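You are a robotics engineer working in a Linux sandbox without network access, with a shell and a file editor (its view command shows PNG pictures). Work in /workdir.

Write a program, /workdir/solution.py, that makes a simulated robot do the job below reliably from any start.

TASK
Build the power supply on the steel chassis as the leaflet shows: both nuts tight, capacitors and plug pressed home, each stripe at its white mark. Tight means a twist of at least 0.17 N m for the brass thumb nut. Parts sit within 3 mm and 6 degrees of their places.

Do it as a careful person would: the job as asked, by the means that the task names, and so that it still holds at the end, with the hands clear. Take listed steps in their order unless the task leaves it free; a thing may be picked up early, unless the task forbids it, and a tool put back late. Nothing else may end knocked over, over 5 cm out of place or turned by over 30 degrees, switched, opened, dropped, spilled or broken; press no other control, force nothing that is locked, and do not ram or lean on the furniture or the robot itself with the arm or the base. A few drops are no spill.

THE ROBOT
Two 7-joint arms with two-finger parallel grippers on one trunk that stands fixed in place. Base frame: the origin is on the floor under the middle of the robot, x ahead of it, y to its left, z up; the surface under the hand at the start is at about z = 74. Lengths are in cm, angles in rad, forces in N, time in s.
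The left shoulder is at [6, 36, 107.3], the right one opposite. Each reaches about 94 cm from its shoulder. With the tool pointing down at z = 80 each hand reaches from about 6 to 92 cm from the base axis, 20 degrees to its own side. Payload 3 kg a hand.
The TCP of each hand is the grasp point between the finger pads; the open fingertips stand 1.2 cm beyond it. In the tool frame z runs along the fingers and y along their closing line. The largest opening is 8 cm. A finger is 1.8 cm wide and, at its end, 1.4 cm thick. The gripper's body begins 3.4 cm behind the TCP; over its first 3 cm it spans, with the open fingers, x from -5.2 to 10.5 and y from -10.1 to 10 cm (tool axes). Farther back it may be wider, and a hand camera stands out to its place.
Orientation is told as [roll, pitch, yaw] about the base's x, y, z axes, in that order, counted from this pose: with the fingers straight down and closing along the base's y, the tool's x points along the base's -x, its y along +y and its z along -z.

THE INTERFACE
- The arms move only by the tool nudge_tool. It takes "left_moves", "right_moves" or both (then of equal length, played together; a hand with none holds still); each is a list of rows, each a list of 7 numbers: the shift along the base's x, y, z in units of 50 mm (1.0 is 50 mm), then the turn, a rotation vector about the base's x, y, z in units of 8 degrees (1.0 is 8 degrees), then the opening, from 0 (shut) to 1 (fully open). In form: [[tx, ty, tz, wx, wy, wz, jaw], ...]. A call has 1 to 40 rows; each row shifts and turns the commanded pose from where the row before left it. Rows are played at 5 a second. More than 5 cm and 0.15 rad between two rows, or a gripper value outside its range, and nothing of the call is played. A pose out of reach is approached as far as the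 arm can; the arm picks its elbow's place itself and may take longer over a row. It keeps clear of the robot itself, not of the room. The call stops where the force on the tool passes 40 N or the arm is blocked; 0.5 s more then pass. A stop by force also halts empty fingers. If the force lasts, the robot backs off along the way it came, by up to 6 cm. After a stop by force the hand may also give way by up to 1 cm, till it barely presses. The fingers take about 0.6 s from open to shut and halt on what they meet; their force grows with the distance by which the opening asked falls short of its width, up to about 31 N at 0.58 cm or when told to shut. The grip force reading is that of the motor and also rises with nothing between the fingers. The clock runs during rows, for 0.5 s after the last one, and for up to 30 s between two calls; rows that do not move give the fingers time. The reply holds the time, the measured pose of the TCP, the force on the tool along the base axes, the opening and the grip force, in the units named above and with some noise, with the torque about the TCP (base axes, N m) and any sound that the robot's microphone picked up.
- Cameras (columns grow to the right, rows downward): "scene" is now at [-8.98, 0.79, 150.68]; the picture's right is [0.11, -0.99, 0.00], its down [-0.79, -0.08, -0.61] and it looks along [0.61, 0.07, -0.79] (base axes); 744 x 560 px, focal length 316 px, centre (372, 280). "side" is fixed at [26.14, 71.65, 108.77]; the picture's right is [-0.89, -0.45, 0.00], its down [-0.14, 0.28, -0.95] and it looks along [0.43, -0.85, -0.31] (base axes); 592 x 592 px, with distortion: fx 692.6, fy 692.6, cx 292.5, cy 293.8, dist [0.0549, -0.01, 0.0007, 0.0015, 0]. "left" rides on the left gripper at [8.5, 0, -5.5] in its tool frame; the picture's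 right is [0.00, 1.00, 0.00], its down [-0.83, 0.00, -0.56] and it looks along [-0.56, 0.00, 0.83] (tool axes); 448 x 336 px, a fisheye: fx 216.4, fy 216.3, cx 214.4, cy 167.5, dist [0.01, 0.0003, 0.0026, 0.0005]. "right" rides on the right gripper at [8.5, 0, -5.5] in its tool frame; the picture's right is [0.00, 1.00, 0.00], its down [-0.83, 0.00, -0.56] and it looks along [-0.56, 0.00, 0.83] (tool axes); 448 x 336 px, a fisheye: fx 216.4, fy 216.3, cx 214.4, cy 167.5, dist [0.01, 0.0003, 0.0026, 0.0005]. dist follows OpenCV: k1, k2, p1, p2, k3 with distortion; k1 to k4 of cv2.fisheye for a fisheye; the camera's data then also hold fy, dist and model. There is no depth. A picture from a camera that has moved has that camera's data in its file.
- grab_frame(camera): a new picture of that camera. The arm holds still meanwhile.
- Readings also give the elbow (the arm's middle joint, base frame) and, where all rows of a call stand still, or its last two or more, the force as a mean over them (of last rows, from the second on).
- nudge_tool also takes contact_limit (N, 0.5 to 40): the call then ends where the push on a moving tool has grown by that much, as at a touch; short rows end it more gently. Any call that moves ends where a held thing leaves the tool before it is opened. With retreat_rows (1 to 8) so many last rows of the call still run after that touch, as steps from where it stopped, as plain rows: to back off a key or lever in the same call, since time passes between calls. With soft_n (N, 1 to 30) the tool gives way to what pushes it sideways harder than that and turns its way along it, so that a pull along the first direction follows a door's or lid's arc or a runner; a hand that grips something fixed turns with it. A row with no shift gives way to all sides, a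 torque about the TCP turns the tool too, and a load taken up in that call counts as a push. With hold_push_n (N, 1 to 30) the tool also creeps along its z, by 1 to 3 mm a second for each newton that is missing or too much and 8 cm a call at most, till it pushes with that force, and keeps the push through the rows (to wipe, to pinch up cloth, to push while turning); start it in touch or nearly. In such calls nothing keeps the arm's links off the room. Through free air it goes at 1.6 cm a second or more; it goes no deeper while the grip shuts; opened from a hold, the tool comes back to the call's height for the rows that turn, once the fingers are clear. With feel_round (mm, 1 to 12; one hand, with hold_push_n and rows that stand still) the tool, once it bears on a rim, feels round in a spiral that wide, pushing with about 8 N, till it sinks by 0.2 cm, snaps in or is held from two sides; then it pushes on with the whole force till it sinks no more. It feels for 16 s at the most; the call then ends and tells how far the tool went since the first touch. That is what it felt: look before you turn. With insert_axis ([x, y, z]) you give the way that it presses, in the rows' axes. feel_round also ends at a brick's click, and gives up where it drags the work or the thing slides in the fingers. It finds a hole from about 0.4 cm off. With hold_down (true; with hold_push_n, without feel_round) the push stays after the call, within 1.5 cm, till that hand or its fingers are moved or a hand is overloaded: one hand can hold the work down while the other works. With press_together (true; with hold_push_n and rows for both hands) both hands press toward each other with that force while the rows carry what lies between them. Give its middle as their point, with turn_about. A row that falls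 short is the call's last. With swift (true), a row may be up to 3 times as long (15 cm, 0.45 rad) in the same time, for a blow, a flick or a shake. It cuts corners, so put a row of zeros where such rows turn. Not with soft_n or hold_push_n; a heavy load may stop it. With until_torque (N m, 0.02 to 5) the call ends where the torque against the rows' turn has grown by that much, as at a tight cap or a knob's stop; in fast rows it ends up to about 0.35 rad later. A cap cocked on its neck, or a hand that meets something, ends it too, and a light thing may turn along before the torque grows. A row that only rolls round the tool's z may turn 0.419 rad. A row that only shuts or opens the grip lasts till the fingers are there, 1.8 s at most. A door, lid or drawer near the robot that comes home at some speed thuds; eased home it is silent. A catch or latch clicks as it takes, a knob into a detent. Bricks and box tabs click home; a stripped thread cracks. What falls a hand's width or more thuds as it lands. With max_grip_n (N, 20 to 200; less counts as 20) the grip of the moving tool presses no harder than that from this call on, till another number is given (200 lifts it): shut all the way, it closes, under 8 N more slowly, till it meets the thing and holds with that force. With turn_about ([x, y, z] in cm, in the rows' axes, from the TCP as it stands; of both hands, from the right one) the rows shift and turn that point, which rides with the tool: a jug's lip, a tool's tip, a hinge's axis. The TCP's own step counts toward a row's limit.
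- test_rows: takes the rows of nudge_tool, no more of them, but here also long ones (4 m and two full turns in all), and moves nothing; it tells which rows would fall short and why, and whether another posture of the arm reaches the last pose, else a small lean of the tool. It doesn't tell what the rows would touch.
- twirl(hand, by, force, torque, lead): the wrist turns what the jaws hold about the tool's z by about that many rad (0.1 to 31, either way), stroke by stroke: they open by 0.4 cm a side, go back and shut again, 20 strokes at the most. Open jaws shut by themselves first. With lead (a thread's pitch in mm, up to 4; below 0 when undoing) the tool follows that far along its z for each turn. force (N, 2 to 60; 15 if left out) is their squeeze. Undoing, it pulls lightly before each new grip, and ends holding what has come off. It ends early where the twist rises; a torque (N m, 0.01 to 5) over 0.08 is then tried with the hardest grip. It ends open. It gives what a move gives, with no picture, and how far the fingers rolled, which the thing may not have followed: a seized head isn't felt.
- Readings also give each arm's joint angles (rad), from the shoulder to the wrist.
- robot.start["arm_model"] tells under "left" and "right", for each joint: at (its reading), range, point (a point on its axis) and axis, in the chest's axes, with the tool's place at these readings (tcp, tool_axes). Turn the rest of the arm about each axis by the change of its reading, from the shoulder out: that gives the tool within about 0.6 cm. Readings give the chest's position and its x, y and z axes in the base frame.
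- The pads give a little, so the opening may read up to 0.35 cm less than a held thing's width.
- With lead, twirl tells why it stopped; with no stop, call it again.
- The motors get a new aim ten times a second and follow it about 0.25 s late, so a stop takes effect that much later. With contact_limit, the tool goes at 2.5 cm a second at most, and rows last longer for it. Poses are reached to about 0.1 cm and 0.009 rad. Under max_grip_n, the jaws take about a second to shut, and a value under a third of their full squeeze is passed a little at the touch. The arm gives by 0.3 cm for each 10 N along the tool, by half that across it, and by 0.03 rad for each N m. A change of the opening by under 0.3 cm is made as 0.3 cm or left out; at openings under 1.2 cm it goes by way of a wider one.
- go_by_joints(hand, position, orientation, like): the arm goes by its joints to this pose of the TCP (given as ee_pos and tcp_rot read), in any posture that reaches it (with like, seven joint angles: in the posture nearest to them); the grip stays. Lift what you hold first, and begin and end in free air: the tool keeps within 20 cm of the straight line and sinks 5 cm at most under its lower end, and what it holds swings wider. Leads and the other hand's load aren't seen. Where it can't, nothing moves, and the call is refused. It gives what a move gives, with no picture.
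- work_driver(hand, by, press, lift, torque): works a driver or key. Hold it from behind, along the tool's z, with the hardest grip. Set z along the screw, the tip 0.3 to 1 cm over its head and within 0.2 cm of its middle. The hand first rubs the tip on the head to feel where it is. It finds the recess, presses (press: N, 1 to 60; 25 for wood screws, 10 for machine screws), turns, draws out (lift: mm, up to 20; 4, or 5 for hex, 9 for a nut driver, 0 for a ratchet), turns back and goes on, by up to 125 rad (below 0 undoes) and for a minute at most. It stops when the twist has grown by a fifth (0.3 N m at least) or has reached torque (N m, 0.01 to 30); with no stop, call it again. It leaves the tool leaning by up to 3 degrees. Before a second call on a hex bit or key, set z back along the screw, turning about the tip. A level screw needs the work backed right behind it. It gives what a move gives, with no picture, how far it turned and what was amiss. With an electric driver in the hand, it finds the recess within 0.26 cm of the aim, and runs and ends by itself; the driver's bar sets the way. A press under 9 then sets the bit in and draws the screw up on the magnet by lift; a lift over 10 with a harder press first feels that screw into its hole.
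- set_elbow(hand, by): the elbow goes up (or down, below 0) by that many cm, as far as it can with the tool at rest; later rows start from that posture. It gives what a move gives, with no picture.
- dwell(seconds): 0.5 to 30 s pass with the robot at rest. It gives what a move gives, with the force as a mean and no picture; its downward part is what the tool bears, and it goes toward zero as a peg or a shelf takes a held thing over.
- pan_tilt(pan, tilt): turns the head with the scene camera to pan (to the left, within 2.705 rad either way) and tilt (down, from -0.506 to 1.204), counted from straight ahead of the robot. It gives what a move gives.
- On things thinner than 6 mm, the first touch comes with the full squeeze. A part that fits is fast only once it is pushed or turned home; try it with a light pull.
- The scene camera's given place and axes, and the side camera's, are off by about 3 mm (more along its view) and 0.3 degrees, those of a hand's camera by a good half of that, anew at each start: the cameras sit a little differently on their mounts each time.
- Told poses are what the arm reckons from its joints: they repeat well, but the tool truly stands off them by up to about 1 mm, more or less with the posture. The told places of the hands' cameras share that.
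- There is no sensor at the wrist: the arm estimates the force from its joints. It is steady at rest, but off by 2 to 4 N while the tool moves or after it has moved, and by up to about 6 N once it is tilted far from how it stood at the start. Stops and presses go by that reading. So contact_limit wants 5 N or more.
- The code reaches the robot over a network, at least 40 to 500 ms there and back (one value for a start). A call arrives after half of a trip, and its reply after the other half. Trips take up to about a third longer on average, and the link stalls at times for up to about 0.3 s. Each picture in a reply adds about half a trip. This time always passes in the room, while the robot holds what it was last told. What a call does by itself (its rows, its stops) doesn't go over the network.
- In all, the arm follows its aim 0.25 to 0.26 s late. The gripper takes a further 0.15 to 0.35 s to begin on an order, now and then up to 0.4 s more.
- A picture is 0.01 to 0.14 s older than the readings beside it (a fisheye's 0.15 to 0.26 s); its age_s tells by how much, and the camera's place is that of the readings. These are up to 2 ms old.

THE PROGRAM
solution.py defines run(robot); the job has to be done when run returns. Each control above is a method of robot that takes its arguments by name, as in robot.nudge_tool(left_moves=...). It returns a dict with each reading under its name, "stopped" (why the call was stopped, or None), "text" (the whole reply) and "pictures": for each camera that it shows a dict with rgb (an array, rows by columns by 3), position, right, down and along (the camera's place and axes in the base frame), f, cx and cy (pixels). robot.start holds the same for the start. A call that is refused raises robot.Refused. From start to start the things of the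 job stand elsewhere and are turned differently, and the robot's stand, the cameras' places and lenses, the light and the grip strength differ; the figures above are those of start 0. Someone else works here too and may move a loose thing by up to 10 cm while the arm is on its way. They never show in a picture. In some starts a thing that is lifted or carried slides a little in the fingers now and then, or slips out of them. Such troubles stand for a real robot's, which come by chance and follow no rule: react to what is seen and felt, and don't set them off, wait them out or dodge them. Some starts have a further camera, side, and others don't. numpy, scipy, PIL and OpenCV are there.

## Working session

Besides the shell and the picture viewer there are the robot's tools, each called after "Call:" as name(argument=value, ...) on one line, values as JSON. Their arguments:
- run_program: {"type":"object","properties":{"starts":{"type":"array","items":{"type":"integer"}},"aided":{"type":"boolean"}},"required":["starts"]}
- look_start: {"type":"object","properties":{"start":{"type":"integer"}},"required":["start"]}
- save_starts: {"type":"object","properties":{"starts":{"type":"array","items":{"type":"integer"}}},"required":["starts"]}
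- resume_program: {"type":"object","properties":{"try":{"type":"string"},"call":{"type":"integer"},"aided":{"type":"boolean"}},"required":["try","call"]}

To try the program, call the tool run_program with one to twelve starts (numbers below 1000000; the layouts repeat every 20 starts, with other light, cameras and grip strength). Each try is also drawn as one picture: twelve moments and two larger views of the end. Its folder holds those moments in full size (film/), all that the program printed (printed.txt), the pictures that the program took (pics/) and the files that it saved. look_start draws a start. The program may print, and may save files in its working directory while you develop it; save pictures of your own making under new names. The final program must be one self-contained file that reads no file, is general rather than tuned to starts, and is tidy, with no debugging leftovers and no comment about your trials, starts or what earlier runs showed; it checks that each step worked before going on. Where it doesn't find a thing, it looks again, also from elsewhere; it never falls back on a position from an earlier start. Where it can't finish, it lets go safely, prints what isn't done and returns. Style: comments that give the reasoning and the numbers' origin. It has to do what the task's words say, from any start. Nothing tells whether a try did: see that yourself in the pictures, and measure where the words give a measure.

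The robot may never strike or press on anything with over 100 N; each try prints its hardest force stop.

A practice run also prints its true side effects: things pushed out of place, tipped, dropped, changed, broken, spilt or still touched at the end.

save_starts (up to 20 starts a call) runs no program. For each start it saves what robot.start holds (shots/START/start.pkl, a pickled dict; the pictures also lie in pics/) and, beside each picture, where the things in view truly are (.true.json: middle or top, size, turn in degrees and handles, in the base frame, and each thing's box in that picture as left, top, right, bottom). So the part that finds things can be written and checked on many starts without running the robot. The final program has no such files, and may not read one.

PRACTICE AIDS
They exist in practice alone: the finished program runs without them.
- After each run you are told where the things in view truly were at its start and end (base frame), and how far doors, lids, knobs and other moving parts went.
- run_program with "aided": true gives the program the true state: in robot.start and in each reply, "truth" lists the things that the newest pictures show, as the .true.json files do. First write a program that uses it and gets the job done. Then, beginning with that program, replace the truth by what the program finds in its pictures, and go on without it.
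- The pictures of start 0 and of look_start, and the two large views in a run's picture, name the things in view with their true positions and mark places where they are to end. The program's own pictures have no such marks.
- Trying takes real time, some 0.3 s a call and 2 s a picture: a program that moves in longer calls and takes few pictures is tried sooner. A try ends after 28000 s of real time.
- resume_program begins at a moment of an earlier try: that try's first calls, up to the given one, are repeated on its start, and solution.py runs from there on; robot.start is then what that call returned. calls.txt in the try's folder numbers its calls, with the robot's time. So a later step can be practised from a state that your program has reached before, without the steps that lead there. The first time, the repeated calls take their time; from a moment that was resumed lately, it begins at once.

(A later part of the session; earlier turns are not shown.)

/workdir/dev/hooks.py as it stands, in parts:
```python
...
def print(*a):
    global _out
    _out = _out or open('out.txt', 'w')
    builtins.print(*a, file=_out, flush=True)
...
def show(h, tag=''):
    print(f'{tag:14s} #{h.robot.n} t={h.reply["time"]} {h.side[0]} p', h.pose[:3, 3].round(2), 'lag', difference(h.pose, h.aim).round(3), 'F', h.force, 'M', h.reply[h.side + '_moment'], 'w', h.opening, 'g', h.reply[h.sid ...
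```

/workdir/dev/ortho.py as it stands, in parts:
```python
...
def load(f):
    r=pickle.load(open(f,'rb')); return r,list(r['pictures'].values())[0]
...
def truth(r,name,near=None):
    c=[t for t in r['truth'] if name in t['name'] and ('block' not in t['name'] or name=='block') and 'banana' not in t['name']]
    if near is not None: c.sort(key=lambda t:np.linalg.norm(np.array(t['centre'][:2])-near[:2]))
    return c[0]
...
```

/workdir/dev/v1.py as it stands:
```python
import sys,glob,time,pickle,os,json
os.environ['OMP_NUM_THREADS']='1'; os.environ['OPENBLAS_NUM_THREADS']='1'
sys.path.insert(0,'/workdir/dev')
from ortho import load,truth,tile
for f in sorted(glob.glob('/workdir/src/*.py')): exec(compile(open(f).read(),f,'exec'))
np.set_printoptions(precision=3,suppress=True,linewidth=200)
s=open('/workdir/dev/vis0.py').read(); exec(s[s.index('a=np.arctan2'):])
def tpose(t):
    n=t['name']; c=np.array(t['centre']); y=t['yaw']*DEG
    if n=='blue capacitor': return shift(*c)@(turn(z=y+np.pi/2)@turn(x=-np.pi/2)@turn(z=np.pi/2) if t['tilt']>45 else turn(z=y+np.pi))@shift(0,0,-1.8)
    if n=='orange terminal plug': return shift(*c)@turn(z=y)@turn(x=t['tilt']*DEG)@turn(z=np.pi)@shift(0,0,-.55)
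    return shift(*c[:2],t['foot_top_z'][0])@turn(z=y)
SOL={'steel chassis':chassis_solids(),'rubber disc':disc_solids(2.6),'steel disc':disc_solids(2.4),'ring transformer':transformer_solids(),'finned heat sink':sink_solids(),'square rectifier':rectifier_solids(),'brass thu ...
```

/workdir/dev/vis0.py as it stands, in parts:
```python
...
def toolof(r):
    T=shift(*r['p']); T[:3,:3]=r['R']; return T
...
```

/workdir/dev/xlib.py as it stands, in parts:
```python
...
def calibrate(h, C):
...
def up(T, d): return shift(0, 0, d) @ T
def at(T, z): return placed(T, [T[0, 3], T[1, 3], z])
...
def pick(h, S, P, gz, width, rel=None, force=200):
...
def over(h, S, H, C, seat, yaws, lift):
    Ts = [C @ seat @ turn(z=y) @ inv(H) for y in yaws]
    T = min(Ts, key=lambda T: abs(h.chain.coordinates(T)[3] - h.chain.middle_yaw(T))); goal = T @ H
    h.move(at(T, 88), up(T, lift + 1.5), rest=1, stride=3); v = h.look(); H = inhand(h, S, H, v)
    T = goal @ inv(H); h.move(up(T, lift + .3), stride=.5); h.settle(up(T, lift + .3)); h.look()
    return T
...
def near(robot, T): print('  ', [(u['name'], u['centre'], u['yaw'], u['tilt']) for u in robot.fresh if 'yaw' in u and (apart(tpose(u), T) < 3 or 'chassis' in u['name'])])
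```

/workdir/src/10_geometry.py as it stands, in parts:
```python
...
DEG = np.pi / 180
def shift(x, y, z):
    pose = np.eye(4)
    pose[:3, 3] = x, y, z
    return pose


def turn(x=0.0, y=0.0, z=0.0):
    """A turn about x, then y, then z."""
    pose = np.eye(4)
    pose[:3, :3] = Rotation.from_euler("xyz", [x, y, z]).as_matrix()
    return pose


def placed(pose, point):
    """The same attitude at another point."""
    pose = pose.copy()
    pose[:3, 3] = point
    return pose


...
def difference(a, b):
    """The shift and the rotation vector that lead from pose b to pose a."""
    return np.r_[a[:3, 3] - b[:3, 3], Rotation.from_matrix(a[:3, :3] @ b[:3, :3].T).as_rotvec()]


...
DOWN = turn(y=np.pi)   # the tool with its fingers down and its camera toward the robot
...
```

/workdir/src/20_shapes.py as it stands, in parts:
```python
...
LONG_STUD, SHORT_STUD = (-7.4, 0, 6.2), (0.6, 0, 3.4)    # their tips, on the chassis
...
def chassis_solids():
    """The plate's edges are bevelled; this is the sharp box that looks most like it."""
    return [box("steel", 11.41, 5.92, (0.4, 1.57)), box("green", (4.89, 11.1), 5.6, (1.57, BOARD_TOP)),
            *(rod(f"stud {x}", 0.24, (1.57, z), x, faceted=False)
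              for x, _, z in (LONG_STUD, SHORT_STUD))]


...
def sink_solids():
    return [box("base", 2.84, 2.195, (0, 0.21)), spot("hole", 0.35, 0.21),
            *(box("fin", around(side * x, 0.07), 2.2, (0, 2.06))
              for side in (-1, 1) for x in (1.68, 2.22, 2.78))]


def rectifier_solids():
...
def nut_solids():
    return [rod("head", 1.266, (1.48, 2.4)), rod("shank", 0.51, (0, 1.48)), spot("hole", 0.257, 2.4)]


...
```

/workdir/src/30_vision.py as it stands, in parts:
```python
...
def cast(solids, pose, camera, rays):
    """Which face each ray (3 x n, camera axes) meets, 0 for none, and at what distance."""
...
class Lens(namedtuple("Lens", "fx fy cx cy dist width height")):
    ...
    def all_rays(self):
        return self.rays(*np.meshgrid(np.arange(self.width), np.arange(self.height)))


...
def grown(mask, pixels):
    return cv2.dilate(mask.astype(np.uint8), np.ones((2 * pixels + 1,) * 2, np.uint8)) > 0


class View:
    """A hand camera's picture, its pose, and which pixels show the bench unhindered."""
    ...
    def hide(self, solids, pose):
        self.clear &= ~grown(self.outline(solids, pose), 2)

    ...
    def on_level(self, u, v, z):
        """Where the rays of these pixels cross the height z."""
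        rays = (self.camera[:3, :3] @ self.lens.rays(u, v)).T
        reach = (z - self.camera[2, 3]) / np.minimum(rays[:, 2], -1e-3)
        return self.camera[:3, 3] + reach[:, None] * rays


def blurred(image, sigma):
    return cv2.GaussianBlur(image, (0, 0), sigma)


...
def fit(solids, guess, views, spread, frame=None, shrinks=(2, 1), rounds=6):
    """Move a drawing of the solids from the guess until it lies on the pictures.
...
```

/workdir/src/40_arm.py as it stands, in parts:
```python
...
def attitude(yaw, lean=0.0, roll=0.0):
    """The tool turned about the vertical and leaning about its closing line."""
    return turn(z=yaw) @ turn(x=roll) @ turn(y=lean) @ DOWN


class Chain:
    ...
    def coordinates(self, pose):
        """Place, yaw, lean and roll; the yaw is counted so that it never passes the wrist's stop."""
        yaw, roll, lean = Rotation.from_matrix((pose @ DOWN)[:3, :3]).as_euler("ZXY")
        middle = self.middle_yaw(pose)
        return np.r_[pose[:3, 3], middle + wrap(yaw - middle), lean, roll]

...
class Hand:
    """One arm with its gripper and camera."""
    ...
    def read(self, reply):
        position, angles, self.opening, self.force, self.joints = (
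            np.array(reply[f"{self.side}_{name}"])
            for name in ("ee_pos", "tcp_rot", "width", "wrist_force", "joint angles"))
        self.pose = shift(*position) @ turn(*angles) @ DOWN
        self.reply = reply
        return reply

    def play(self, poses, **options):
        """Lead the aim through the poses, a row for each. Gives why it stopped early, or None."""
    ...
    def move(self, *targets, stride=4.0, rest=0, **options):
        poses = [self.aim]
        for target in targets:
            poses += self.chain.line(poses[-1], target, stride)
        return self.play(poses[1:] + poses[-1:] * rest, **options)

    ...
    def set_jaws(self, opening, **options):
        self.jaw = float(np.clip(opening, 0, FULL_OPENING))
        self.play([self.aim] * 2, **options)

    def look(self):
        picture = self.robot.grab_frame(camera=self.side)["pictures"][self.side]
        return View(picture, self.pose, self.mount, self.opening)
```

```bash
cd /workdir && cat > tmp/k2.py <<'E'
exec(open('/workdir/dev/v1.py').read())
cal=pickle.load(open('tmp/mounts.pk','rb')); st={}
for f in sorted(glob.glob('runs/005*/*.pkl')):
    if 'cal_' in f and f[-5] not in '13': continue
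    r,p=load(f); k=(os.path.dirname(f),list(r['pictures'])[0][0]); v=View(p,toolof(r),cal[k][0],r['width'])
    hsv=cv2.cvtColor(blurred(v.rgb,.7),cv2.COLOR_RGB2HSV); hsv[...,2]/=np.median(hsv[...,2][v.clear]); hsv[...,0]=(hsv[...,0]+30)%360-30
    free=v.clear.copy()
    for t in r['truth']:
        if t['name'] not in SOL: continue
        S=SOL[t['name']]; T=tpose(t)
        face=cast(S,T,v.camera,v.lens.all_rays())[0].reshape(336,448); free&=~grown(face>0,3)
        if norm(T[:3,3]-v.camera[:3,3])>36: continue
        paints=list(dict.fromkeys(s.paint for s in S))
        for i,pt in enumerate(paints):
            m=~grown(~((face>0)&((face-1)//3==i)),1)&v.clear
            if m.sum()>25: st.setdefault((t['name'],pt),[]).append(np.median(hsv[m],0))
    u,w=np.meshgrid(np.arange(448),np.arange(336)); X=v.on_level(u,w,74).reshape(336,448,3)
    for nm,m in(('mat',(abs(X[...,0]-48)<10)&(abs(X[...,1])<12)),('table',(abs(X[...,0]-40)<4)&(abs(X[...,1]+42)<4))):
        m=m&free
        if m.sum()>200: st.setdefault((nm,''),[]).append(np.median(hsv[m],0)); st.setdefault((nm,'5%'),[]).append(np.percentile(hsv[m],2,0)); st.setdefault((nm,'95%'),[]).append(np.percentile(hsv[m],98,0))
for k,a in st.items():
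    q=np.percentile(a,[0,10,50,90,100],0); print(f'{k[0][:16]:16s} {k[1]:8s} {len(a):3d} H',q[:,0].round(),'S',q[:,1].round(2),'V',q[:,2].round(2))
E
python3 tmp/k2.py
```

```text
steel chassis    steel     99 H [-22.  -0. 243. 288. 296.] S [0.01 0.03 0.07 0.1  0.21] V [0.76 1.11 1.27 1.52 1.82]
steel chassis    green     90 H [129. 137. 145. 151. 155.] S [0.25 0.35 0.42 0.47 0.51] V [0.45 0.63 0.82 1.06 1.32]
square rectifier case      44 H [-12. 208. 230. 270. 300.] S [0.04 0.04 0.1  0.14 0.19] V [0.65 0.75 0.99 1.42 1.65]
square rectifier tab       26 H [ -7. 213. 244. 272. 316.] S [0.05 0.07 0.1  0.15 0.16] V [0.6  0.65 0.76 0.94 1.29]
blue capacitor   sleeve    95 H [225. 226. 229. 236. 254.] S [0.34 0.49 0.61 0.68 0.75] V [0.36 0.54 0.83 1.14 1.25]
blue capacitor   lid       36 H [212. 224. 279. 300. 315.] S [0.05 0.05 0.09 0.14 0.22] V [0.57 0.84 1.36 1.56 1.66]
blue capacitor   tab       18 H [-11.  -6.  66. 287. 289.] S [0.02 0.05 0.06 0.07 0.08] V [0.88 1.23 1.52 1.9  2.21]
orange terminal  body      60 H [21. 22. 23. 24. 25.] S [0.64 0.72 0.78 0.85 0.9 ] V [0.58 0.93 1.37 1.76 2.07]
orange terminal  screw      1 H [13. 13. 13. 13. 13.] S [0.3 0.3 0.3 0.3 0.3] V [1.12 1.12 1.12 1.12 1.12]
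capacitor block  wood      72 H [25. 26. 28. 31. 32.] S [0.37 0.43 0.49 0.52 0.55] V [0.74 1.13 1.31 1.69 2.03]
capacitor block  rest 0.0  42 H [ -7.  21.  29. 239. 321.] S [0.06 0.11 0.61 0.72 0.75] V [0.1  0.21 0.43 1.   1.55]
capacitor block  rest 6.0  35 H [-11.  26.  30. 256. 317.] S [0.06 0.1  0.55 0.68 0.71] V [0.22 0.32 0.48 0.99 1.37]
capacitor block  holes      7 H [20. 21. 24. 24. 25.] S [0.66 0.71 0.82 0.88 0.9 ] V [0.17 0.18 0.21 0.98 2.01]
mat                       135 H [194. 197. 206. 211. 212.] S [0.13 0.16 0.21 0.27 0.28] V [0.69 0.83 0.98 1.18 1.42]
mat              5%       135 H [-29.  18. 200. 208. 210.] S [0.04 0.1  0.17 0.23 0.27] V [0.2  0.52 0.65 0.86 1.26]
mat              95%      135 H [196. 201. 210. 216. 329.] S [0.16 0.19 0.24 0.3  0.5 ] V [0.86 1.01 1.16 1.44 1.71]
steel chassis    stud -7.4  58 H [216. 233. 257. 300. 324.] S [0.04 0.06 0.1  0.13 0.15] V [0.62 0.72 0.81 1.07 1.18]
steel chassis    stud 0.6  34 H [-17. 217. 260. 295. 312.] S [0.02 0.06 0.09 0.13 0.15] V [0.67 0.81 1.   1.4  1.57]
steel disc       disc      43 H [-26.  38. 252. 278. 326.] S [0.02 0.05 0.1  0.12 0.13] V [1.06 1.09 1.17 1.29 1.58]
finned heat sink base      59 H [-21. 173. 255. 294. 315.] S [0.03 0.04 0.09 0.17 0.23] V [0.18 0.25 0.38 0.51 0.63]
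finned heat sink fin       60 H [217. 224. 242. 266. 309.] S [0.07 0.11 0.19 0.26 0.29] V [0.13 0.15 0.21 0.27 0.46]
square rectifier core      32 H [-23.  13. 257. 308. 319.] S [0.04 0.07 0.12 0.17 0.2 ] V [0.21 0.26 0.33 0.45 0.51]
brass thumb nut  head     107 H [33. 34. 37. 44. 57.] S [0.45 0.55 0.62 0.67 0.69] V [0.54 0.75 1.2  1.49 2.44]
rubber disc      disc     124 H [-20. -11. 252. 293. 309.] S [0.04 0.05 0.1  0.13 0.15] V [0.3  0.35 0.42 0.51 0.6 ]
ring transformer copper    64 H [18. 19. 20. 22. 26.] S [0.57 0.69 0.74 0.77 0.79] V [0.29 0.76 1.06 1.25 1.81]
ring transformer tape      56 H [40. 44. 48. 55. 59.] S [0.44 0.47 0.53 0.57 0.6 ] V [0.57 0.64 0.84 1.09 1.22]
ring transformer core      52 H [-11.  -1. 249. 279. 311.] S [0.05 0.09 0.12 0.2  0.29] V [0.3  0.35 0.47 0.66 0.96]
brass thumb nut  shank     30 H [44. 49. 52. 56. 61.] S [0.48 0.54 0.61 0.67 0.7 ] V [0.2  0.27 0.34 0.42 0.51]
brass thumb nut  hole       5 H [21. 22. 26. 42. 47.] S [0.44 0.63 0.91 0.98 0.98] V [0.07 0.08 0.13 0.17 0.2 ]
rubber disc      hole      14 H [  1.   6. 227. 261. 278.] S [0.04 0.08 0.13 0.15 0.19] V [0.24 0.3  0.41 0.6  0.67]
finned heat sink hole       8 H [192. 200. 213. 235. 244.] S [0.07 0.14 0.25 0.32 0.35] V [0.04 0.04 0.23 0.4  0.5 ]
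square rectifier hole       9 H [214. 219. 229. 260. 302.] S [0.1  0.17 0.22 0.31 0.34] V [0.23 0.24 0.32 0.49 0.5 ]
table                      32 H [  1. 225. 232. 262. 290.] S [0.02 0.04 0.07 0.12 0.17] V [0.72 1.08 1.18 1.35 1.46]
table            5%        32 H [-25. -21. 223. 227. 229.] S [0.01 0.02 0.05 0.1  0.11] V [0.24 0.83 0.97 1.07 1.15]
table            95%       32 H [230. 235. 247. 320. 327.] S [0.08 0.2  0.52 0.64 0.68] V [1.14 1.21 1.3  1.46 1.53]
blue capacitor   stripe    39 H [-11.  -6.  12. 288. 314.] S [0.03 0.04 0.09 0.14 0.2 ] V [0.58 0.87 1.06 1.34 1.41]
orange terminal  entry      7 H [ 7.  9. 13. 17. 19.] S [0.29 0.37 0.49 0.6  0.68] V [0.35 0.37 0.46 0.63 0.64]
ring transformer eye        6 H [16. 16. 17. 19. 21.] S [0.44 0.51 0.61 0.63 0.64] V [0.68 0.69 0.74 0.99 1.19]
steel disc       hole       1 H [265. 265. 265. 265. 265.] S [0.09 0.09 0.09 0.09 0.09] V [0.71 0.71 0.71 0.71 0.71]
```

```bash
cd /workdir && cat > dev/x4.py <<'E'
def main(robot):
    L, R = Hand(robot, 'left'), Hand(robot, 'right'); T0 = {k: list(v) for k, v in robot.truth.items()}
    C = tpose(T0['steel chassis'][0]); h = R
    L.move(placed(DOWN, [35, 48, 98])); print(L.joints)
    if C[0, 3] > 58:   # touch test on free mat
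        for lean, roll in [(0, 0), (20, 0), (35, 0), (45, 0), (52, 0), (58, 0), (65, 0), (-25, 0), (-32, 0), (-38, 0), (-45, 0), (-52, 0), (0, 30), (0, -30)]:
            T = placed(attitude(np.pi / 2 if not roll else 0, lean * DEG, roll * DEG), [42, 20, 82]); h.aim = h.pose; h.jaw = 2.4
            if lean == roll == 0: h.move(at(T, 90))
            h.move(T, stride=2); q = h.joints; p = h.pose; t = h.reply['time']
            h.read(robot.set_elbow(hand=h.side, by=30)); print('elbow', q, h.joints, difference(h.pose, p), h.reply['time'] - t); h.aim = h.pose
            h.move(at(T, 79.5), stride=.5); h.move(at(T, 74.8), stride=.12, contact_limit=6); print('TOUCH', lean, roll, h.pose[2, 3] - 74, h.chain.coordinates(h.pose)[3:] / DEG, h.force, h.reply['right_moment'])
            h.move(T)
        return
    R.move(at(placed(DOWN, C[:3, 3]), 92)); C = calibrate(R, C); R.move(at(R.aim, 90), placed(DOWN, [50, -15, 92])); dz = C[2, 3] - 74
    for name, S, gz, w, rel, z, yaws in [('finned heat sink', sink_solids(), 1.5, 5.7, np.pi / 2, 1.6, [0, np.pi]), ('square rectifier', rectifier_solids(), 1.35, 2.85, 0, 1.81, [0, np.pi]), ('brass thumb nut', nut_solids(), 2.55, 2.5, None, 3.15, np.arange(4) * np.pi / 2)]:
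        t = T0[name][0]; print('==', name); P = up(tpose(t), dz); stud = SHORT_STUD
        h.read(robot.set_elbow(hand=h.side, by=30)); h.aim = h.pose
        H = pick(h, S, P, gz, w, rel)
        T = over(h, S, H, C, shift(stud[0], 0, z), yaws, stud[2] - z); show(h, 'over')
        h.move(up(h.aim, -(stud[2] - z + .6)), stride=.15, contact_limit=6); show(h, 'down'); print('  short by', (h.pose[2, 3] - T[2, 3]).round(2))
        if h.pose[2, 3] - T[2, 3] > stud[2] - z - .3:
            h.play([h.aim] * 5, hold_push_n=8, feel_round=2 if 'nut' in name else 4); h.aim = h.pose; show(h, 'felt'); print('  short by', (h.pose[:3, 3] - T[:3, 3]).round(2))
        h.look(); near(robot, T)
        if 'nut' in name: break
        h.set_jaws(w + 1.); h.move(up(h.aim, 7), stride=1, rest=1); v = h.look(); near(robot, T); v.hide(sink_solids(), C @ shift(.6, 0, 1.6))
        x = fit(chassis_solids(), C, [v], [.5, .5, 0, 0, 0, .05], shrinks=(3, 2)); print('chassis', difference(x.pose, C), x.share); C = x.pose
    for i in range(4):
        r = h.read(robot.twirl(hand=h.side, by=31, torque=.24, lead=.8)); h.aim = h.pose; h.jaw = float(h.opening); show(h, 'twirl'); print(h.joints); h.look(); near(robot, T)
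        if r['stopped']: break
    h.move(placed(T, h.pose[:3, 3]), rest=1); h.set_jaws(0); h.play([h.aim] * 2); show(h, 'grip')
    for i in range(8):
        h.play([h.aim @ turn(z=.01)] * 2); print('    ', h.reply['right_tcp_rot'], h.reply['right_moment'])
        if abs(h.reply['right_moment'][2]) > .45: break
    h.look(); near(robot, T)
    h.set_jaws(4); h.move(up(h.aim, 6), rest=1); h.look(); near(robot, T)
E
cat src/10_geometry.py src/20_shapes.py src/30_vision.py src/40_arm.py dev/hooks.py dev/xlib.py dev/x4.py > solution.py; python3 -c "import solution"
```

```text
(no output)
```

Call:
run_program(starts=[14,2], aided=true)

```text
start 14: the program ran to its end; ended at 180 s after 72 calls; force stops 0; side effects: none; picture: runs/010_start14/film.png
truly, at the start (base frame, cm): steel chassis middle [59.3, -7.3, 77.1], turned -1.0 degrees; rubber disc middle [59.6, 19.6, 76.3], turned 115.0 degrees; rubber disc middle [65.9, 22.6, 76.3], turned 115.0 degrees; steel disc middle [72.3, 25.5, 76.3], turned 115.0 degrees; ring transformer middle [48.2, 7.3, 75.5], turned 115.0 degrees; finned heat sink middle [42.0, -28.6, 75.0], turned -109.0 degrees; square rectifier middle [42.9, -2.9, 74.9], turned -115.0 degrees; brass thumb nut middle [41.8, -18.7, 75.2], turned 40.0 degrees; brass thumb nut middle [48.1, -22.1, 75.2], turned -167.0 degrees; blue capacitor middle [65.8, -29.6, 75.5], turned -92.0 degrees; blue capacitor middle [49.3, -30.9, 75.5], turned 115.0 degrees; orange terminal plug middle [54.8, -20.7, 75.9], turned 100.0 degrees; capacitor block middle [60.5, -19.7, 74.7], turned -80.0 degrees; peg board middle [65.9, 22.6, 75.3], turned -65.0 degrees; blue banana plug middle [60.7, -40.6, 74.6], turned 90.0 degrees; blue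 banana plug middle [60.7, -45.8, 74.6], turned 90.0 degrees
truly, at the end (base frame, cm): steel chassis middle [59.3, -7.3, 77.1], turned -1.0 degrees; rubber disc middle [59.6, 19.6, 76.3], turned 115.0 degrees; rubber disc middle [65.9, 22.6, 76.3], turned 115.0 degrees; steel disc middle [72.3, 25.5, 76.3], turned 115.0 degrees; ring transformer middle [48.2, 7.3, 75.5], turned 115.0 degrees; finned heat sink middle [42.0, -28.6, 75.0], turned -109.0 degrees; square rectifier middle [42.9, -2.9, 74.9], turned -115.0 degrees; brass thumb nut middle [41.8, -18.7, 75.2], turned 40.0 degrees; brass thumb nut middle [48.1, -22.1, 75.2], turned -167.0 degrees; blue capacitor middle [65.8, -29.6, 75.5], turned -92.0 degrees; blue capacitor middle [49.3, -30.9, 75.5], turned 115.0 degrees; orange terminal plug middle [54.8, -20.7, 75.9], turned 100.0 degrees; peg board middle [65.9, 22.6, 75.3], turned -65.0 degrees; brown mailer right front ear middle [43.1, 51.4, 74.1], turned to -0.0 degrees (shut 90.0, open 0.0); brown mailer right inner wall middle [52.6, 42.1, 74.1], turned to 0.0 degrees (shut 90.0, open 0.0); brown mailer right wall top middle [52.6, 46.0, 74.1], turned to 0.0 degrees (shut 90.0, open 0.0)
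truly, parts that move: brown mailer right front ear turns from 90 (shut) to 0 (open) degrees: -0 at the start, -0 to -0 on the way, -0 at the end; brown mailer front wall turns from 90 (shut) to 0 (open) degrees: -0 at the start, -0 to -0 on the way, -0 at the end; brown mailer right inner wall turns from 90 (shut) to 0 (open) degrees: 0 at the start, 0 to 0 on the way, 0 at the end; brown mailer right wall top turns from 90 (shut) to 0 (open) degrees: 0 at the start, 0 to 0 on the way, 0 at the end

start 2: the program ran to its end; ended at 419 s after 137 calls; force stops 0; side effects: none; picture: runs/010_start2/film.png
truly, at the start (base frame, cm): steel chassis middle [52.3, 5.0, 77.1], turned -90.0 degrees; rubber disc middle [41.3, 30.8, 76.3], turned 74.0 degrees; rubber disc middle [48.0, 28.9, 76.3], turned 74.0 degrees; steel disc middle [54.8, 27.0, 76.3], turned 74.0 degrees; ring transformer middle [37.7, 12.0, 75.5], turned 76.0 degrees; finned heat sink middle [41.8, -22.8, 75.0], turned 13.0 degrees; square rectifier middle [41.4, -2.8, 74.9], turned -133.0 degrees; brass thumb nut middle [40.4, -13.3, 75.2], turned -164.0 degrees; brass thumb nut middle [30.5, -15.8, 75.2], turned 19.0 degrees; blue capacitor middle [62.0, -22.3, 75.5], turned -30.0 degrees; blue capacitor middle [52.1, -24.7, 75.5], turned 122.0 degrees; orange terminal plug middle [39.6, -8.4, 74.7], turned -179.0 degrees; leaflet middle [76.0, 5.9, 87.3], turned -92.0 degrees; peg board middle [48.0, 28.9, 75.3], turned -106.0 degrees; capacitor block middle [54.3, -15.5, 74.7], turned -90.0 degrees; blue banana plug middle [55.7, -35.6, 74.6], turned 90.0 degrees
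truly, at the end (base frame, cm): steel chassis middle [50.8, 5.0, 77.1], turned -89.0 degrees; rubber disc middle [41.3, 30.8, 76.3], turned 74.0 degrees; rubber disc middle [48.0, 28.9, 76.3], turned 74.0 degrees; steel disc middle [54.8, 27.0, 76.3], turned 74.0 degrees; ring transformer middle [37.7, 12.0, 75.5], turned 76.0 degrees; finned heat sink middle [50.9, 4.3, 76.6], turned -108.0 degrees; square rectifier middle [50.9, 4.3, 76.8], turned -114.0 degrees; brass thumb nut middle [51.6, 4.3, 77.9], turned 106.0 degrees; brass thumb nut middle [30.5, -15.8, 75.2], turned 19.0 degrees; blue capacitor middle [62.0, -22.3, 75.5], turned -30.0 degrees; blue capacitor middle [52.1, -24.7, 75.5], turned 122.0 degrees; orange terminal plug middle [39.6, -8.4, 74.7], turned -179.0 degrees; capacitor block middle [54.3, -15.5, 74.7], turned -90.0 degrees; leaflet middle [76.0, 5.9, 87.3], turned -92.0 degrees; brown mailer right front ear middle [38.1, 56.4, 74.1], turned to -0.0 degrees (shut 90.0, open 0.0); brown mailer right inner wall middle [47.6, 47.1, 74.1], turned to 0.0 degrees (shut 90.0, open 0.0)
truly, parts that move: brown mailer right front ear turns from 90 (shut) to 0 (open) degrees: -0 at the start, -0 to -0 on the way, -0 at the end; brown mailer right inner wall turns from 90 (shut) to 0 (open) degrees: 0 at the start, 0 to 0 on the way, 0 at the end; brown mailer right wall top turns from 90 (shut) to 0 (open) degrees: 0 at the start, 0 to 0 on the way, 0 at the end; brown mailer right outer wall turns from 90 (shut) to 0 (open) degrees: -0 at the start, -0 to -0 on the way, -0 at the end
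```

```bash
cd /workdir; grep -v "force on the tool changed" runs/010_start14/out.txt | cut -c1-200; cut -c1-250 runs/010_start2/out.txt
```

```text
[-0.169 -0.639 -0.253  2.908 -0.197  0.867 -0.244]
   [4 set_elbow t=9.4]  | right hand out of reach, approached as far as the arm can: row 1
elbow [ 0.651  0.738  0.387  1.728 -0.382  0.749 -0.34 ] [ 0.77   0.71   0.253  1.737 -0.248  0.724 -0.419] [-0.01 -0.02 -0.01  0.    0.    0.  ] 1.0
TOUCH 0 0 1.230000000000004 [89.897 -0.115  0.   ] [ 0.1 -0.8  1.5] [0.01, -0.15, 0.0]
   [9 set_elbow t=22.5]  | right hand out of reach, approached as far as the arm can: row 1
elbow [ 0.909  0.864  0.18   1.391 -0.325  1.222 -0.356] [ 0.909  0.864  0.18   1.391 -0.326  1.22  -0.356] [-0.02  -0.01  -0.05  -0.002 -0.002  0.002] 0.8999999999999986
TOUCH 20 0 1.4599999999999937 [89.782 20.283  0.   ] [ 1.2 -0.9 -0.4] [-0.05, -0.14, -0.01]
   [14 set_elbow t=35.2]  | right hand out of reach, approached as far as the arm can: row 1
elbow [ 1.016  1.086  0.126  0.988 -0.374  1.637 -0.382] [ 1.016  1.087  0.124  0.986 -0.374  1.637 -0.382] [-0.03  -0.01  -0.09  -0.001 -0.     0.001] 0.8000000000000043
TOUCH 35 0 1.5300000000000011 [89.814 35.123  0.281] [ 0.  -0.4 -0.8] [-0.29, -0.1, 0.03]
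   [19 set_elbow t=48.3]  | right hand out of reach, approached as far as the arm can: row 1
elbow [ 1.087  1.356  0.07   0.515 -0.393  1.946 -0.463] [ 1.091  1.36   0.068  0.506 -0.393  1.951 -0.463] [-0.09  -0.02   0.04  -0.004 -0.001 -0.001] 0.8999999999999986
   [20 nudge_tool t=49.5]  | right hand out of reach, approached as far as the arm can: row 2 (row 2: the arm is stretched; short by 0.4 cm and 0.0 rad)
TOUCH 45 0 2.9099999999999966 [90.285 42.915 -0.294] [ 1.1  0.8 -1.7] [-0.4, -0.08, 0.02]
   [23 nudge_tool t=60.1]  | right hand out of reach, approached as far as the arm can: row 1 (row 1: the arm is stretched; short by 0.8 cm and 0.052 rad)
   [24 set_elbow t=61.0]  | right hand out of reach, approached as far as the arm can: row 1
elbow [ 1.232  1.328 -0.361  0.565 -0.031  1.943 -0.559] [ 1.23   1.33  -0.361  0.565 -0.031  1.944 -0.559] [-0.01  -0.03  -0.03  -0.002 -0.    -0.001] 0.8999999999999986
   [25 nudge_tool t=62.0]  | right hand out of reach, approached as far as the arm can: row 2 (row 2: the arm is stretched; short by 0.3 cm and 0.017 rad)
TOUCH 52 0 4.819999999999993 [90.328 44.634 -0.204] [-0.5 -0.8 -1.6] [-0.28, -0.25, 0.02]
   [28 nudge_tool t=72.7]  | right hand out of reach, approached as far as the arm can: row 1 (row 1: the arm is stretched; short by 0.9 cm and 0.052 rad)
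   [29 set_elbow t=73.6]  | right hand out of reach, approached as far as the arm can: row 1
elbow [ 1.23   1.36  -0.401  0.475 -0.016  2.03  -0.581] [ 1.239  1.346 -0.408  0.506 -0.012  2.018 -0.583] [-0.02  -0.08  -0.06  -0.004  0.001 -0.001] 0.8999999999999915
   [30 nudge_tool t=74.6]  | right hand out of reach, approached as far as the arm can: row 1 (row 1: the arm is stretched; short by 0.4 cm and 0.017 rad)
TOUCH 58 0 6.739999999999995 [90.555 46.01  -0.358] [ 1.2  1.  -2.1] [-0.48, -0.15, -0.01]
   [33 nudge_tool t=85.2]  | right hand out of reach, approached as far as the arm can: row 1 (row 1: the arm is stretched; short by 1.2 cm and 0.07 rad)
   [34 set_elbow t=86.1]  | right hand out of reach, approached as far as the arm can: row 1
elbow [ 1.251  1.295 -0.403  0.553 -0.038  2.032 -0.593] [ 1.251  1.295 -0.403  0.552 -0.038  2.033 -0.593] [-0.03  0.01  0.01  0.    0.    0.  ] 0.8999999999999915
   [35 nudge_tool t=86.9]  | right hand out of reach, approached as far as the arm can: row 1 (row 1: the arm is stretched; short by 0.4 cm and 0.017 rad)
TOUCH 65 0 8.719999999999999 [90.675 46.984 -0.352] [ 0.6 -0.1 -2.7] [-0.39, -0.12, -0.01]
   [39 set_elbow t=101.0]  | right hand out of reach, approached as far as the arm can: row 1
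elbow [ 0.937  0.635  0.093  1.951  0.752  0.257 -1.274] [ 0.939  0.635  0.091  1.95   0.75   0.258 -1.271] [-0.06   0.06  -0.02  -0.     0.002  0.001] 0.9000000000000057
TOUCH -25 0 1.519999999999996 [ 89.807 -25.096   0.052] [ 0.6 -1.9 -0.4] [0.14, -0.17, 0.16]
   [44 set_elbow t=113.7]  | right hand out of reach, approached as far as the arm can: row 1
elbow [ 0.726  0.663  0.337  1.963  0.934  0.133 -1.531] [ 0.726  0.663  0.337  1.963  0.932  0.134 -1.531] [-0.01   0.04   0.03  -0.     0.001  0.001] 0.9000000000000057
TOUCH -32 0 1.519999999999996 [ 90.123 -31.799  -0.097] [ 1.8 -2.4  2.6] [-0.07, 0.11, 0.16]
   [49 set_elbow t=126.7]  | right hand out of reach, approached as far as the arm can: row 1
elbow [ 0.494  0.744  0.604  1.951  1.089  0.017 -1.796] [ 0.974  0.644  0.061  1.901  1.527  0.291 -1.99 ] [-0.1    0.06   0.03   0.002  0.001  0.001] 1.5
TOUCH -38 0 1.9899999999999949 [ 90.193 -37.815  -0.136] [ 0.8 -0.2  1.5] [-0.09, 0.05, 0.23]
   [54 set_elbow t=138.0]  | right hand out of reach, approached as far as the arm can: row 1
elbow [ 0.874  0.648  0.138  1.895  1.78   0.346 -2.288] [ 0.874  0.648  0.138  1.895  1.773  0.347 -2.279] [ 0.04   0.01   0.03  -0.002  0.001  0.   ] 0.8000000000000114
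TOUCH -45 0 3.180000000000007 [ 89.794 -44.404  -0.164] [ 0.2 -0.9  0.6] [-0.16, -0.04, 0.15]
   [59 set_elbow t=147.8]  | right hand out of reach, approached as far as the arm can: row 1
elbow [ 0.824  0.646  0.154  1.916  1.97   0.461 -2.498] [ 0.824  0.646  0.154  1.915  1.965  0.461 -2.494] [ 0.06  -0.04  -0.05  -0.002  0.001 -0.   ] 0.9000000000000057
TOUCH -52 0 4.420000000000002 [ 89.782 -51.509   0.   ] [-1.5 -2.2  2.8] [-0.13, -0.17, 0.02]
   [64 set_elbow t=158.0]  | right hand out of reach, approached as far as the arm can: row 1
elbow [ 1.161  0.648 -0.138  1.911  1.253  0.34  -0.084] [ 1.161  0.648 -0.14   1.909  1.25   0.34  -0.084] [ 0.    -0.01  -0.01  -0.    -0.     0.002] 0.9000000000000057
TOUCH 0 30 2.4000000000000057 [-0.199  0.397 30.022] [ 2.1 -2.9  0. ] [0.25, 0.14, 0.15]
   [69 set_elbow t=170.5]  | right hand out of reach, approached as far as the arm can: row 1
elbow [ 1.454  1.091 -0.618  1.161  0.267  1.468  0.916] [ 1.288  1.014 -0.339  1.168  0.028  1.445  1.028] [-0.07   0.03   0.     0.002  0.002  0.002] 1.1999999999999886
TOUCH 0 -30 2.4099999999999966 [ -0.182  -0.133 -30.309] [ 1.8 -1.1  0. ] [-0.12, -0.12, -0.05]
[-0.192 -0.641 -0.227  2.913 -0.173  0.864 -0.264]
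cal right [ 0.011 -0.17  -0.26   0.002 -0.001  0.004 -0.088  0.05  -0.08  -0.     0.001 -0.002] rms [0.03  0.027 0.037 0.004 0.003 0.002] [np.float64(0.83), np.float64(0.83), np.float64(0.81), np.float64(0.82), np.float64(0.84)]
== finned heat sink
   [14 set_elbow t=27.5]  | right hand out of reach, approached as far as the arm can: row 1
  fit [-0.045  0.038  0.027  0.     0.    -0.006] 0.72
  settle [0.13, 0.041, 0.042, 0.097, 0.025, 0.028, 0.028, 0.1] [ 0.025  0.098  0.037  0.002  0.    -0.004]
at grasp       #25 t=40.6 r p [ 41.73 -22.86  75.41] lag [-0.067 -0.106 -0.037 -0.002 -0.     0.004] F [-0.7  3.3  1.6] M [-0.47, 0.05, -0.13] w 8.0 g 0.1
shut           #27 t=43.4 r p [ 41.73 -22.87  75.41] lag [-0.067 -0.116 -0.037 -0.002 -0.002  0.004] F [-0.6  3.3  1.6] M [-0.47, 0.04, -0.13] w 5.7 g 36.1
  in hand [ 0.059  0.072 -0.062  0.    -0.    -0.   ] 0.66
lifted         #30 t=46.5 r p [ 41.75 -22.84  87.93] lag [-0.047 -0.086 -0.07  -0.003 -0.003  0.004] F [1.1 2.7 0.5] M [-0.45, 0.27, -0.08] w 5.7 g 35.8
  in hand now [-0.013  0.003 -0.011  0.    -0.015  0.   ] [-0.056  0.029  1.39 ] 0.66
  settle [0.109, 0.063, 0.063, 0.048, 0.048, 0.063, 0.048, 0.049] [ 0.036 -0.057  0.011  0.003 -0.002 -0.004]
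over           #42 t=58.2 r p [52.16  4.48 79.  ] lag [-0.098 -0.055 -0.076 -0.003  0.002  0.004] F [-0.8  3.9 -0.7] M [-0.57, 0.1, -0.16] w 5.7 g 35.9
   [43 nudge_tool t=62.5] stopped in row 17 (right hand): the force on the tool changed by as much as was asked; the commanded | 
down           #43 t=62.5 r p [52.16  4.49 77.01] lag [0. 0. 0. 0. 0. 0.] F [-0.9  2.9  0.4] M [-0.53, 0.09, -0.06] w 5.7 g 36.1
  short by 0.1
   [('steel chassis', [52.3, 5.0, 77.1], -90.0, 0), ('finned heat sink', [52.3, 4.5, 76.7], -90.0, 1)]
   [('steel chassis', [52.3, 4.5, 77.1], -90.0, 0), ('finned heat sink', [52.3, 3.9, 76.6], -90.0, 0)]
chassis [-0.22  -0.485  0.     0.    -0.     0.001] 0.4635759057256327
== square rectifier
   [48 set_elbow t=67.6]  | right hand out of reach, approached as far as the arm can: row 1
  fit [-0.187 -0.046 -0.003  0.    -0.    -0.004] 0.81
  settle [0.081, 0.034, 0.028, 0.094, 0.044, 0.109, 0.052, 0.047] [-0.027 -0.056 -0.043 -0.003 -0.     0.005]
at grasp       #59 t=79.4 r p [41.24 -2.79 75.31] lag [ 0.092  0.004  0.043  0.003  0.    -0.005] F [-1.   2.5  1. ] M [-0.3, 0.09, -0.17] w 5.2 g 0.1
shut           #61 t=81.9 r p [41.24 -2.79 75.31] lag [ 0.092  0.004  0.043  0.004  0.001 -0.005] F [-1.1  2.4  1. ] M [-0.3, 0.07, -0.16] w 2.82 g 35.7
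  in hand [-0.04   0.044  0.01   0.    -0.     0.003] 0.74
lifted         #64 t=84.6 r p [41.19 -2.82 88.  ] lag [ 0.042 -0.026  0.     0.003  0.    -0.005] F [ 1.4  2.8 -0.7] M [-0.29, 0.29, -0.03] w 1.81 g 36.0
  in hand now [ 0.246 -0.    -0.013  0.     0.068 -0.003] [0.268 0.021 1.389] 0.12
  settle [0.144, 0.136, 0.136, 0.057, 0.057, 0.057, 0.073, 0.073] [ 0.066 -0.036 -0.006  0.    -0.004  0.004]
over           #76 t=94.6 r p [51.97  4.17 79.03] lag [ 0.129 -0.082  0.006 -0.     0.004 -0.004] F [ 3.2  1.5 -1.4] M [-0.48, -0.03, -0.07] w 1.81 g 36.0
   [77 nudge_tool t=96.3] stopped in row 5 (right hand): the force on the tool changed by as much as was asked; the commanded  | 
down           #77 t=96.3 r p [51.96  4.14 78.68] lag [0. 0. 0. 0. 0. 0.] F [4.  1.7 0.2] M [-0.54, 0.08, 0.08] w 1.81 g 36.3
  short by 1.55
   [78 nudge_tool t=113.3]  | the right tool went since the first touch: [-0.72, 0.01, -0.09]
felt           #78 t=113.3 r p [51.24  4.15 78.59] lag [0. 0. 0. 0. 0. 0.] F [-1.3 -4.1 10.4] M [-0.35, 0.12, -0.04] w 1.81 g 36.3
  short by [-0.8   0.02  1.46]
   [('steel chassis', [51.3, 4.7, 77.1], -90.0, 0), ('finned heat sink', [51.3, 4.2, 76.6], -92.0, 0), ('square rectifier', [51.3, 4.2, 76.8], -97.0, 0)]
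   [('steel chassis', [51.3, 4.7, 77.1], -90.0, 0), ('finned heat sink', [51.3, 4.2, 76.6], -92.0, 0), ('square rectifier', [51.3, 4.2, 76.8], -92.0, 0)]
chassis [-0.385  0.371  0.    -0.     0.     0.056] 0.07952682351495685
== brass thumb nut
   [83 set_elbow t=119.2]  | right hand out of reach, approached as far as the arm can: row 1
  fit [-0.091 -0.005  0.    -0.     0.     0.   ] 0.84
  settle [0.046, 0.036, 0.026, 0.072, 0.04, 0.032, 0.04, 0.095] [-0.011  0.055 -0.049  0.002 -0.002  0.005]
at grasp       #94 t=131.5 r p [ 40.32 -13.36  76.52] lag [ 0.008 -0.002  0.049 -0.002  0.002 -0.005] F [-0.4  3.8  0.5] M [-0.52, 0.09, -0.08] w 4.91 g 0.0
shut           #96 t=134.3 r p [ 40.32 -13.31  76.51] lag [ 0.008  0.048  0.039 -0.002  0.002 -0.005] F [0.3 3.5 0.2] M [-0.49, 0.15, -0.06] w 2.3 g 36.5
  in hand [-0.005  0.008 -0.005  0.     0.    -0.   ] 0.78
lifted         #99 t=137.0 r p [ 40.26 -13.34  88.04] lag [-0.052  0.018  0.04  -0.004  0.002 -0.005] F [ 0.1  4.1 -1.1] M [-0.6, 0.16, -0.1] w 2.25 g 36.2
  in hand now [ 0.063  0.001 -0.003  0.001  0.013 -0.002] [0.063 0.02  2.582] 0.63
  settle [0.096, 0.035, 0.028, 0.028, 0.035, 0.079, 0.08, 0.062] [ 0.022  0.087 -0.068  0.004 -0.002  0.002]
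over           #111 t=147.9 r p [51.66  4.28 80.27] lag [-0.053  0.022  0.068 -0.004  0.002 -0.002] F [-0.7  3.8  0.7] M [-0.51, 0.0, -0.13] w 2.25 g 35.9
   [112 nudge_tool t=149.6] stopped in row 5 (right hand): the force on the tool changed by as much as was asked; the commanded  | 
down           #112 t=149.6 r p [51.69  4.29 79.93] lag [0. 0. 0. 0. 0. 0.] F [-1.5  3.1  2. ] M [-0.49, -0.02, -0.08] w 2.25 g 36.4
  short by 0.28
   [113 nudge_tool t=155.2] stopped in row 5 (right hand): it sank and bears again, or is held from two sides; the commanded pos | the right tool went since the first touch: [0.22, 0.2, -0.74]
felt           #113 t=155.2 r p [51.9   4.52 79.19] lag [0. 0. 0. 0. 0. 0.] F [1.8 5.6 1.9] M [-0.76, 0.27, 0.0] w 2.25 g 36.0
  short by [ 0.22  0.15 -0.46]
   [('steel chassis', [51.3, 4.7, 77.1], -90.0, 0), ('finned heat sink', [51.3, 4.2, 76.6], -92.0, 0), ('square rectifier', [51.3, 4.2, 76.8], -92.0, 0), ('brass thumb nut', [52.0, 4.5, 77.9], -80.0, 0)]
   [115 twirl t=218.2]  | fingers rolled: 18.675 / strokes: 7
twirl          #115 t=218.2 r p [51.93  4.37 79.2 ] lag [0. 0. 0. 0. 0. 0.] F [ 1.1  1.7 -1.2] M [-0.31, 0.14, -0.19] w 3.58 g 0.0
[ 1.114  0.665 -0.386  1.967  0.457  0.565  2.066]
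   [('steel chassis', [51.3, 4.7, 77.1], -90.0, 0), ('finned heat sink', [51.3, 4.2, 76.6], -89.0, 0), ('square rectifier', [51.3, 4.2, 76.8], -89.0, 0), ('brass thumb nut', [52.0, 4.4, 77.9], -72.0, 0)]
   [117 twirl t=279.6]  | fingers rolled: 15.708 / strokes: 6
twirl          #117 t=279.6 r p [51.92  4.04 79.19] lag [0. 0. 0. 0. 0. 0.] F [-1.1  3.6 -0.7] M [-0.53, 0.01, -0.12] w 3.58 g 0.1
[ 1.096  0.653 -0.368  1.988  0.45   0.536  2.07 ]
   [('steel chassis', [51.2, 4.7, 77.1], -89.0, 0), ('finned heat sink', [51.2, 4.2, 76.6], -89.0, 0), ('square rectifier', [51.2, 4.2, 76.8], -90.0, 0), ('brass thumb nut', [51.9, 4.2, 77.9], 108.0, 0)]
   [119 twirl t=340.6]  | fingers rolled: 15.708 / strokes: 6
twirl          #119 t=340.6 r p [51.76  3.87 79.3 ] lag [0. 0. 0. 0. 0. 0.] F [ 0.8  3.5 -0.3] M [-0.48, 0.18, -0.22] w 3.58 g 0.2
[ 1.1    0.646 -0.372  1.998  0.464  0.534  2.068]
   [('steel chassis', [51.2, 4.7, 77.1], -89.0, 0), ('finned heat sink', [51.2, 4.1, 76.6], -91.0, 0), ('square rectifier', [51.1, 4.1, 76.8], -98.0, 0), ('brass thumb nut', [52.0, 4.0, 77.9], -73.0, 0)]
   [121 twirl t=401.9]  | fingers rolled: 15.708 / strokes: 6
twirl          #121 t=401.9 r p [51.66  3.67 79.45] lag [0. 0. 0. 0. 0. 0.] F [-0.6  4.1  0.7] M [-0.55, 0.12, 0.01] w 3.58 g 0.2
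[ 1.138  0.651 -0.412  1.997  0.48   0.559  2.08 ]
   [('steel chassis', [51.1, 4.8, 77.1], -89.0, 0), ('finned heat sink', [51.1, 4.1, 76.6], -108.0, 0), ('square rectifier', [51.1, 4.1, 76.8], -115.0, 0), ('brass thumb nut', [51.8, 3.8, 77.9], 106.0, 0)]
   [123 nudge_tool t=404.2]  | right hand out of reach, approached as far as the arm can: row 4 (row 4: joint 7 at its end (1 is at the shoulder); short by 0.0 cm and 0.087 rad)
grip           #125 t=407.3 r p [51.7   3.59 79.39] lag [ 0.04  -0.08  -0.06  -0.039 -0.031  2.846] F [1.9 0.3 0.1] M [-0.45, 0.26, -0.22] w 2.41 g 36.0
     [0.014, 0.024, -2.107] [-0.37, 0.21, -0.14]
     [0.012, 0.025, -2.107] [-0.35, 0.26, -0.09]
     [0.012, 0.025, -2.107] [-0.35, 0.27, -0.09]
     [0.016, 0.024, -2.107] [-0.36, 0.19, -0.09]
     [0.014, 0.03, -2.109] [-0.48, 0.09, -0.1]
     [0.014, 0.032, -2.108] [-0.61, 0.04, -0.17]
     [0.014, 0.033, -2.108] [-0.55, -0.03, -0.23]
     [0.014, 0.032, -2.108] [-0.43, -0.05, -0.24]
   [('steel chassis', [50.8, 5.0, 77.1], -89.0, 0), ('finned heat sink', [50.9, 4.3, 76.6], -108.0, 0), ('square rectifier', [50.9, 4.3, 76.8], -114.0, 0), ('brass thumb nut', [51.5, 4.3, 78.2], 106.0, 2)]
   [('steel chassis', [50.8, 5.0, 77.1], -89.0, 0), ('finned heat sink', [50.9, 4.3, 76.6], -108.0, 0), ('square rectifier', [50.9, 4.3, 76.8], -114.0, 0), ('brass thumb nut', [51.6, 4.3, 77.9], 106.0, 0)]
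```

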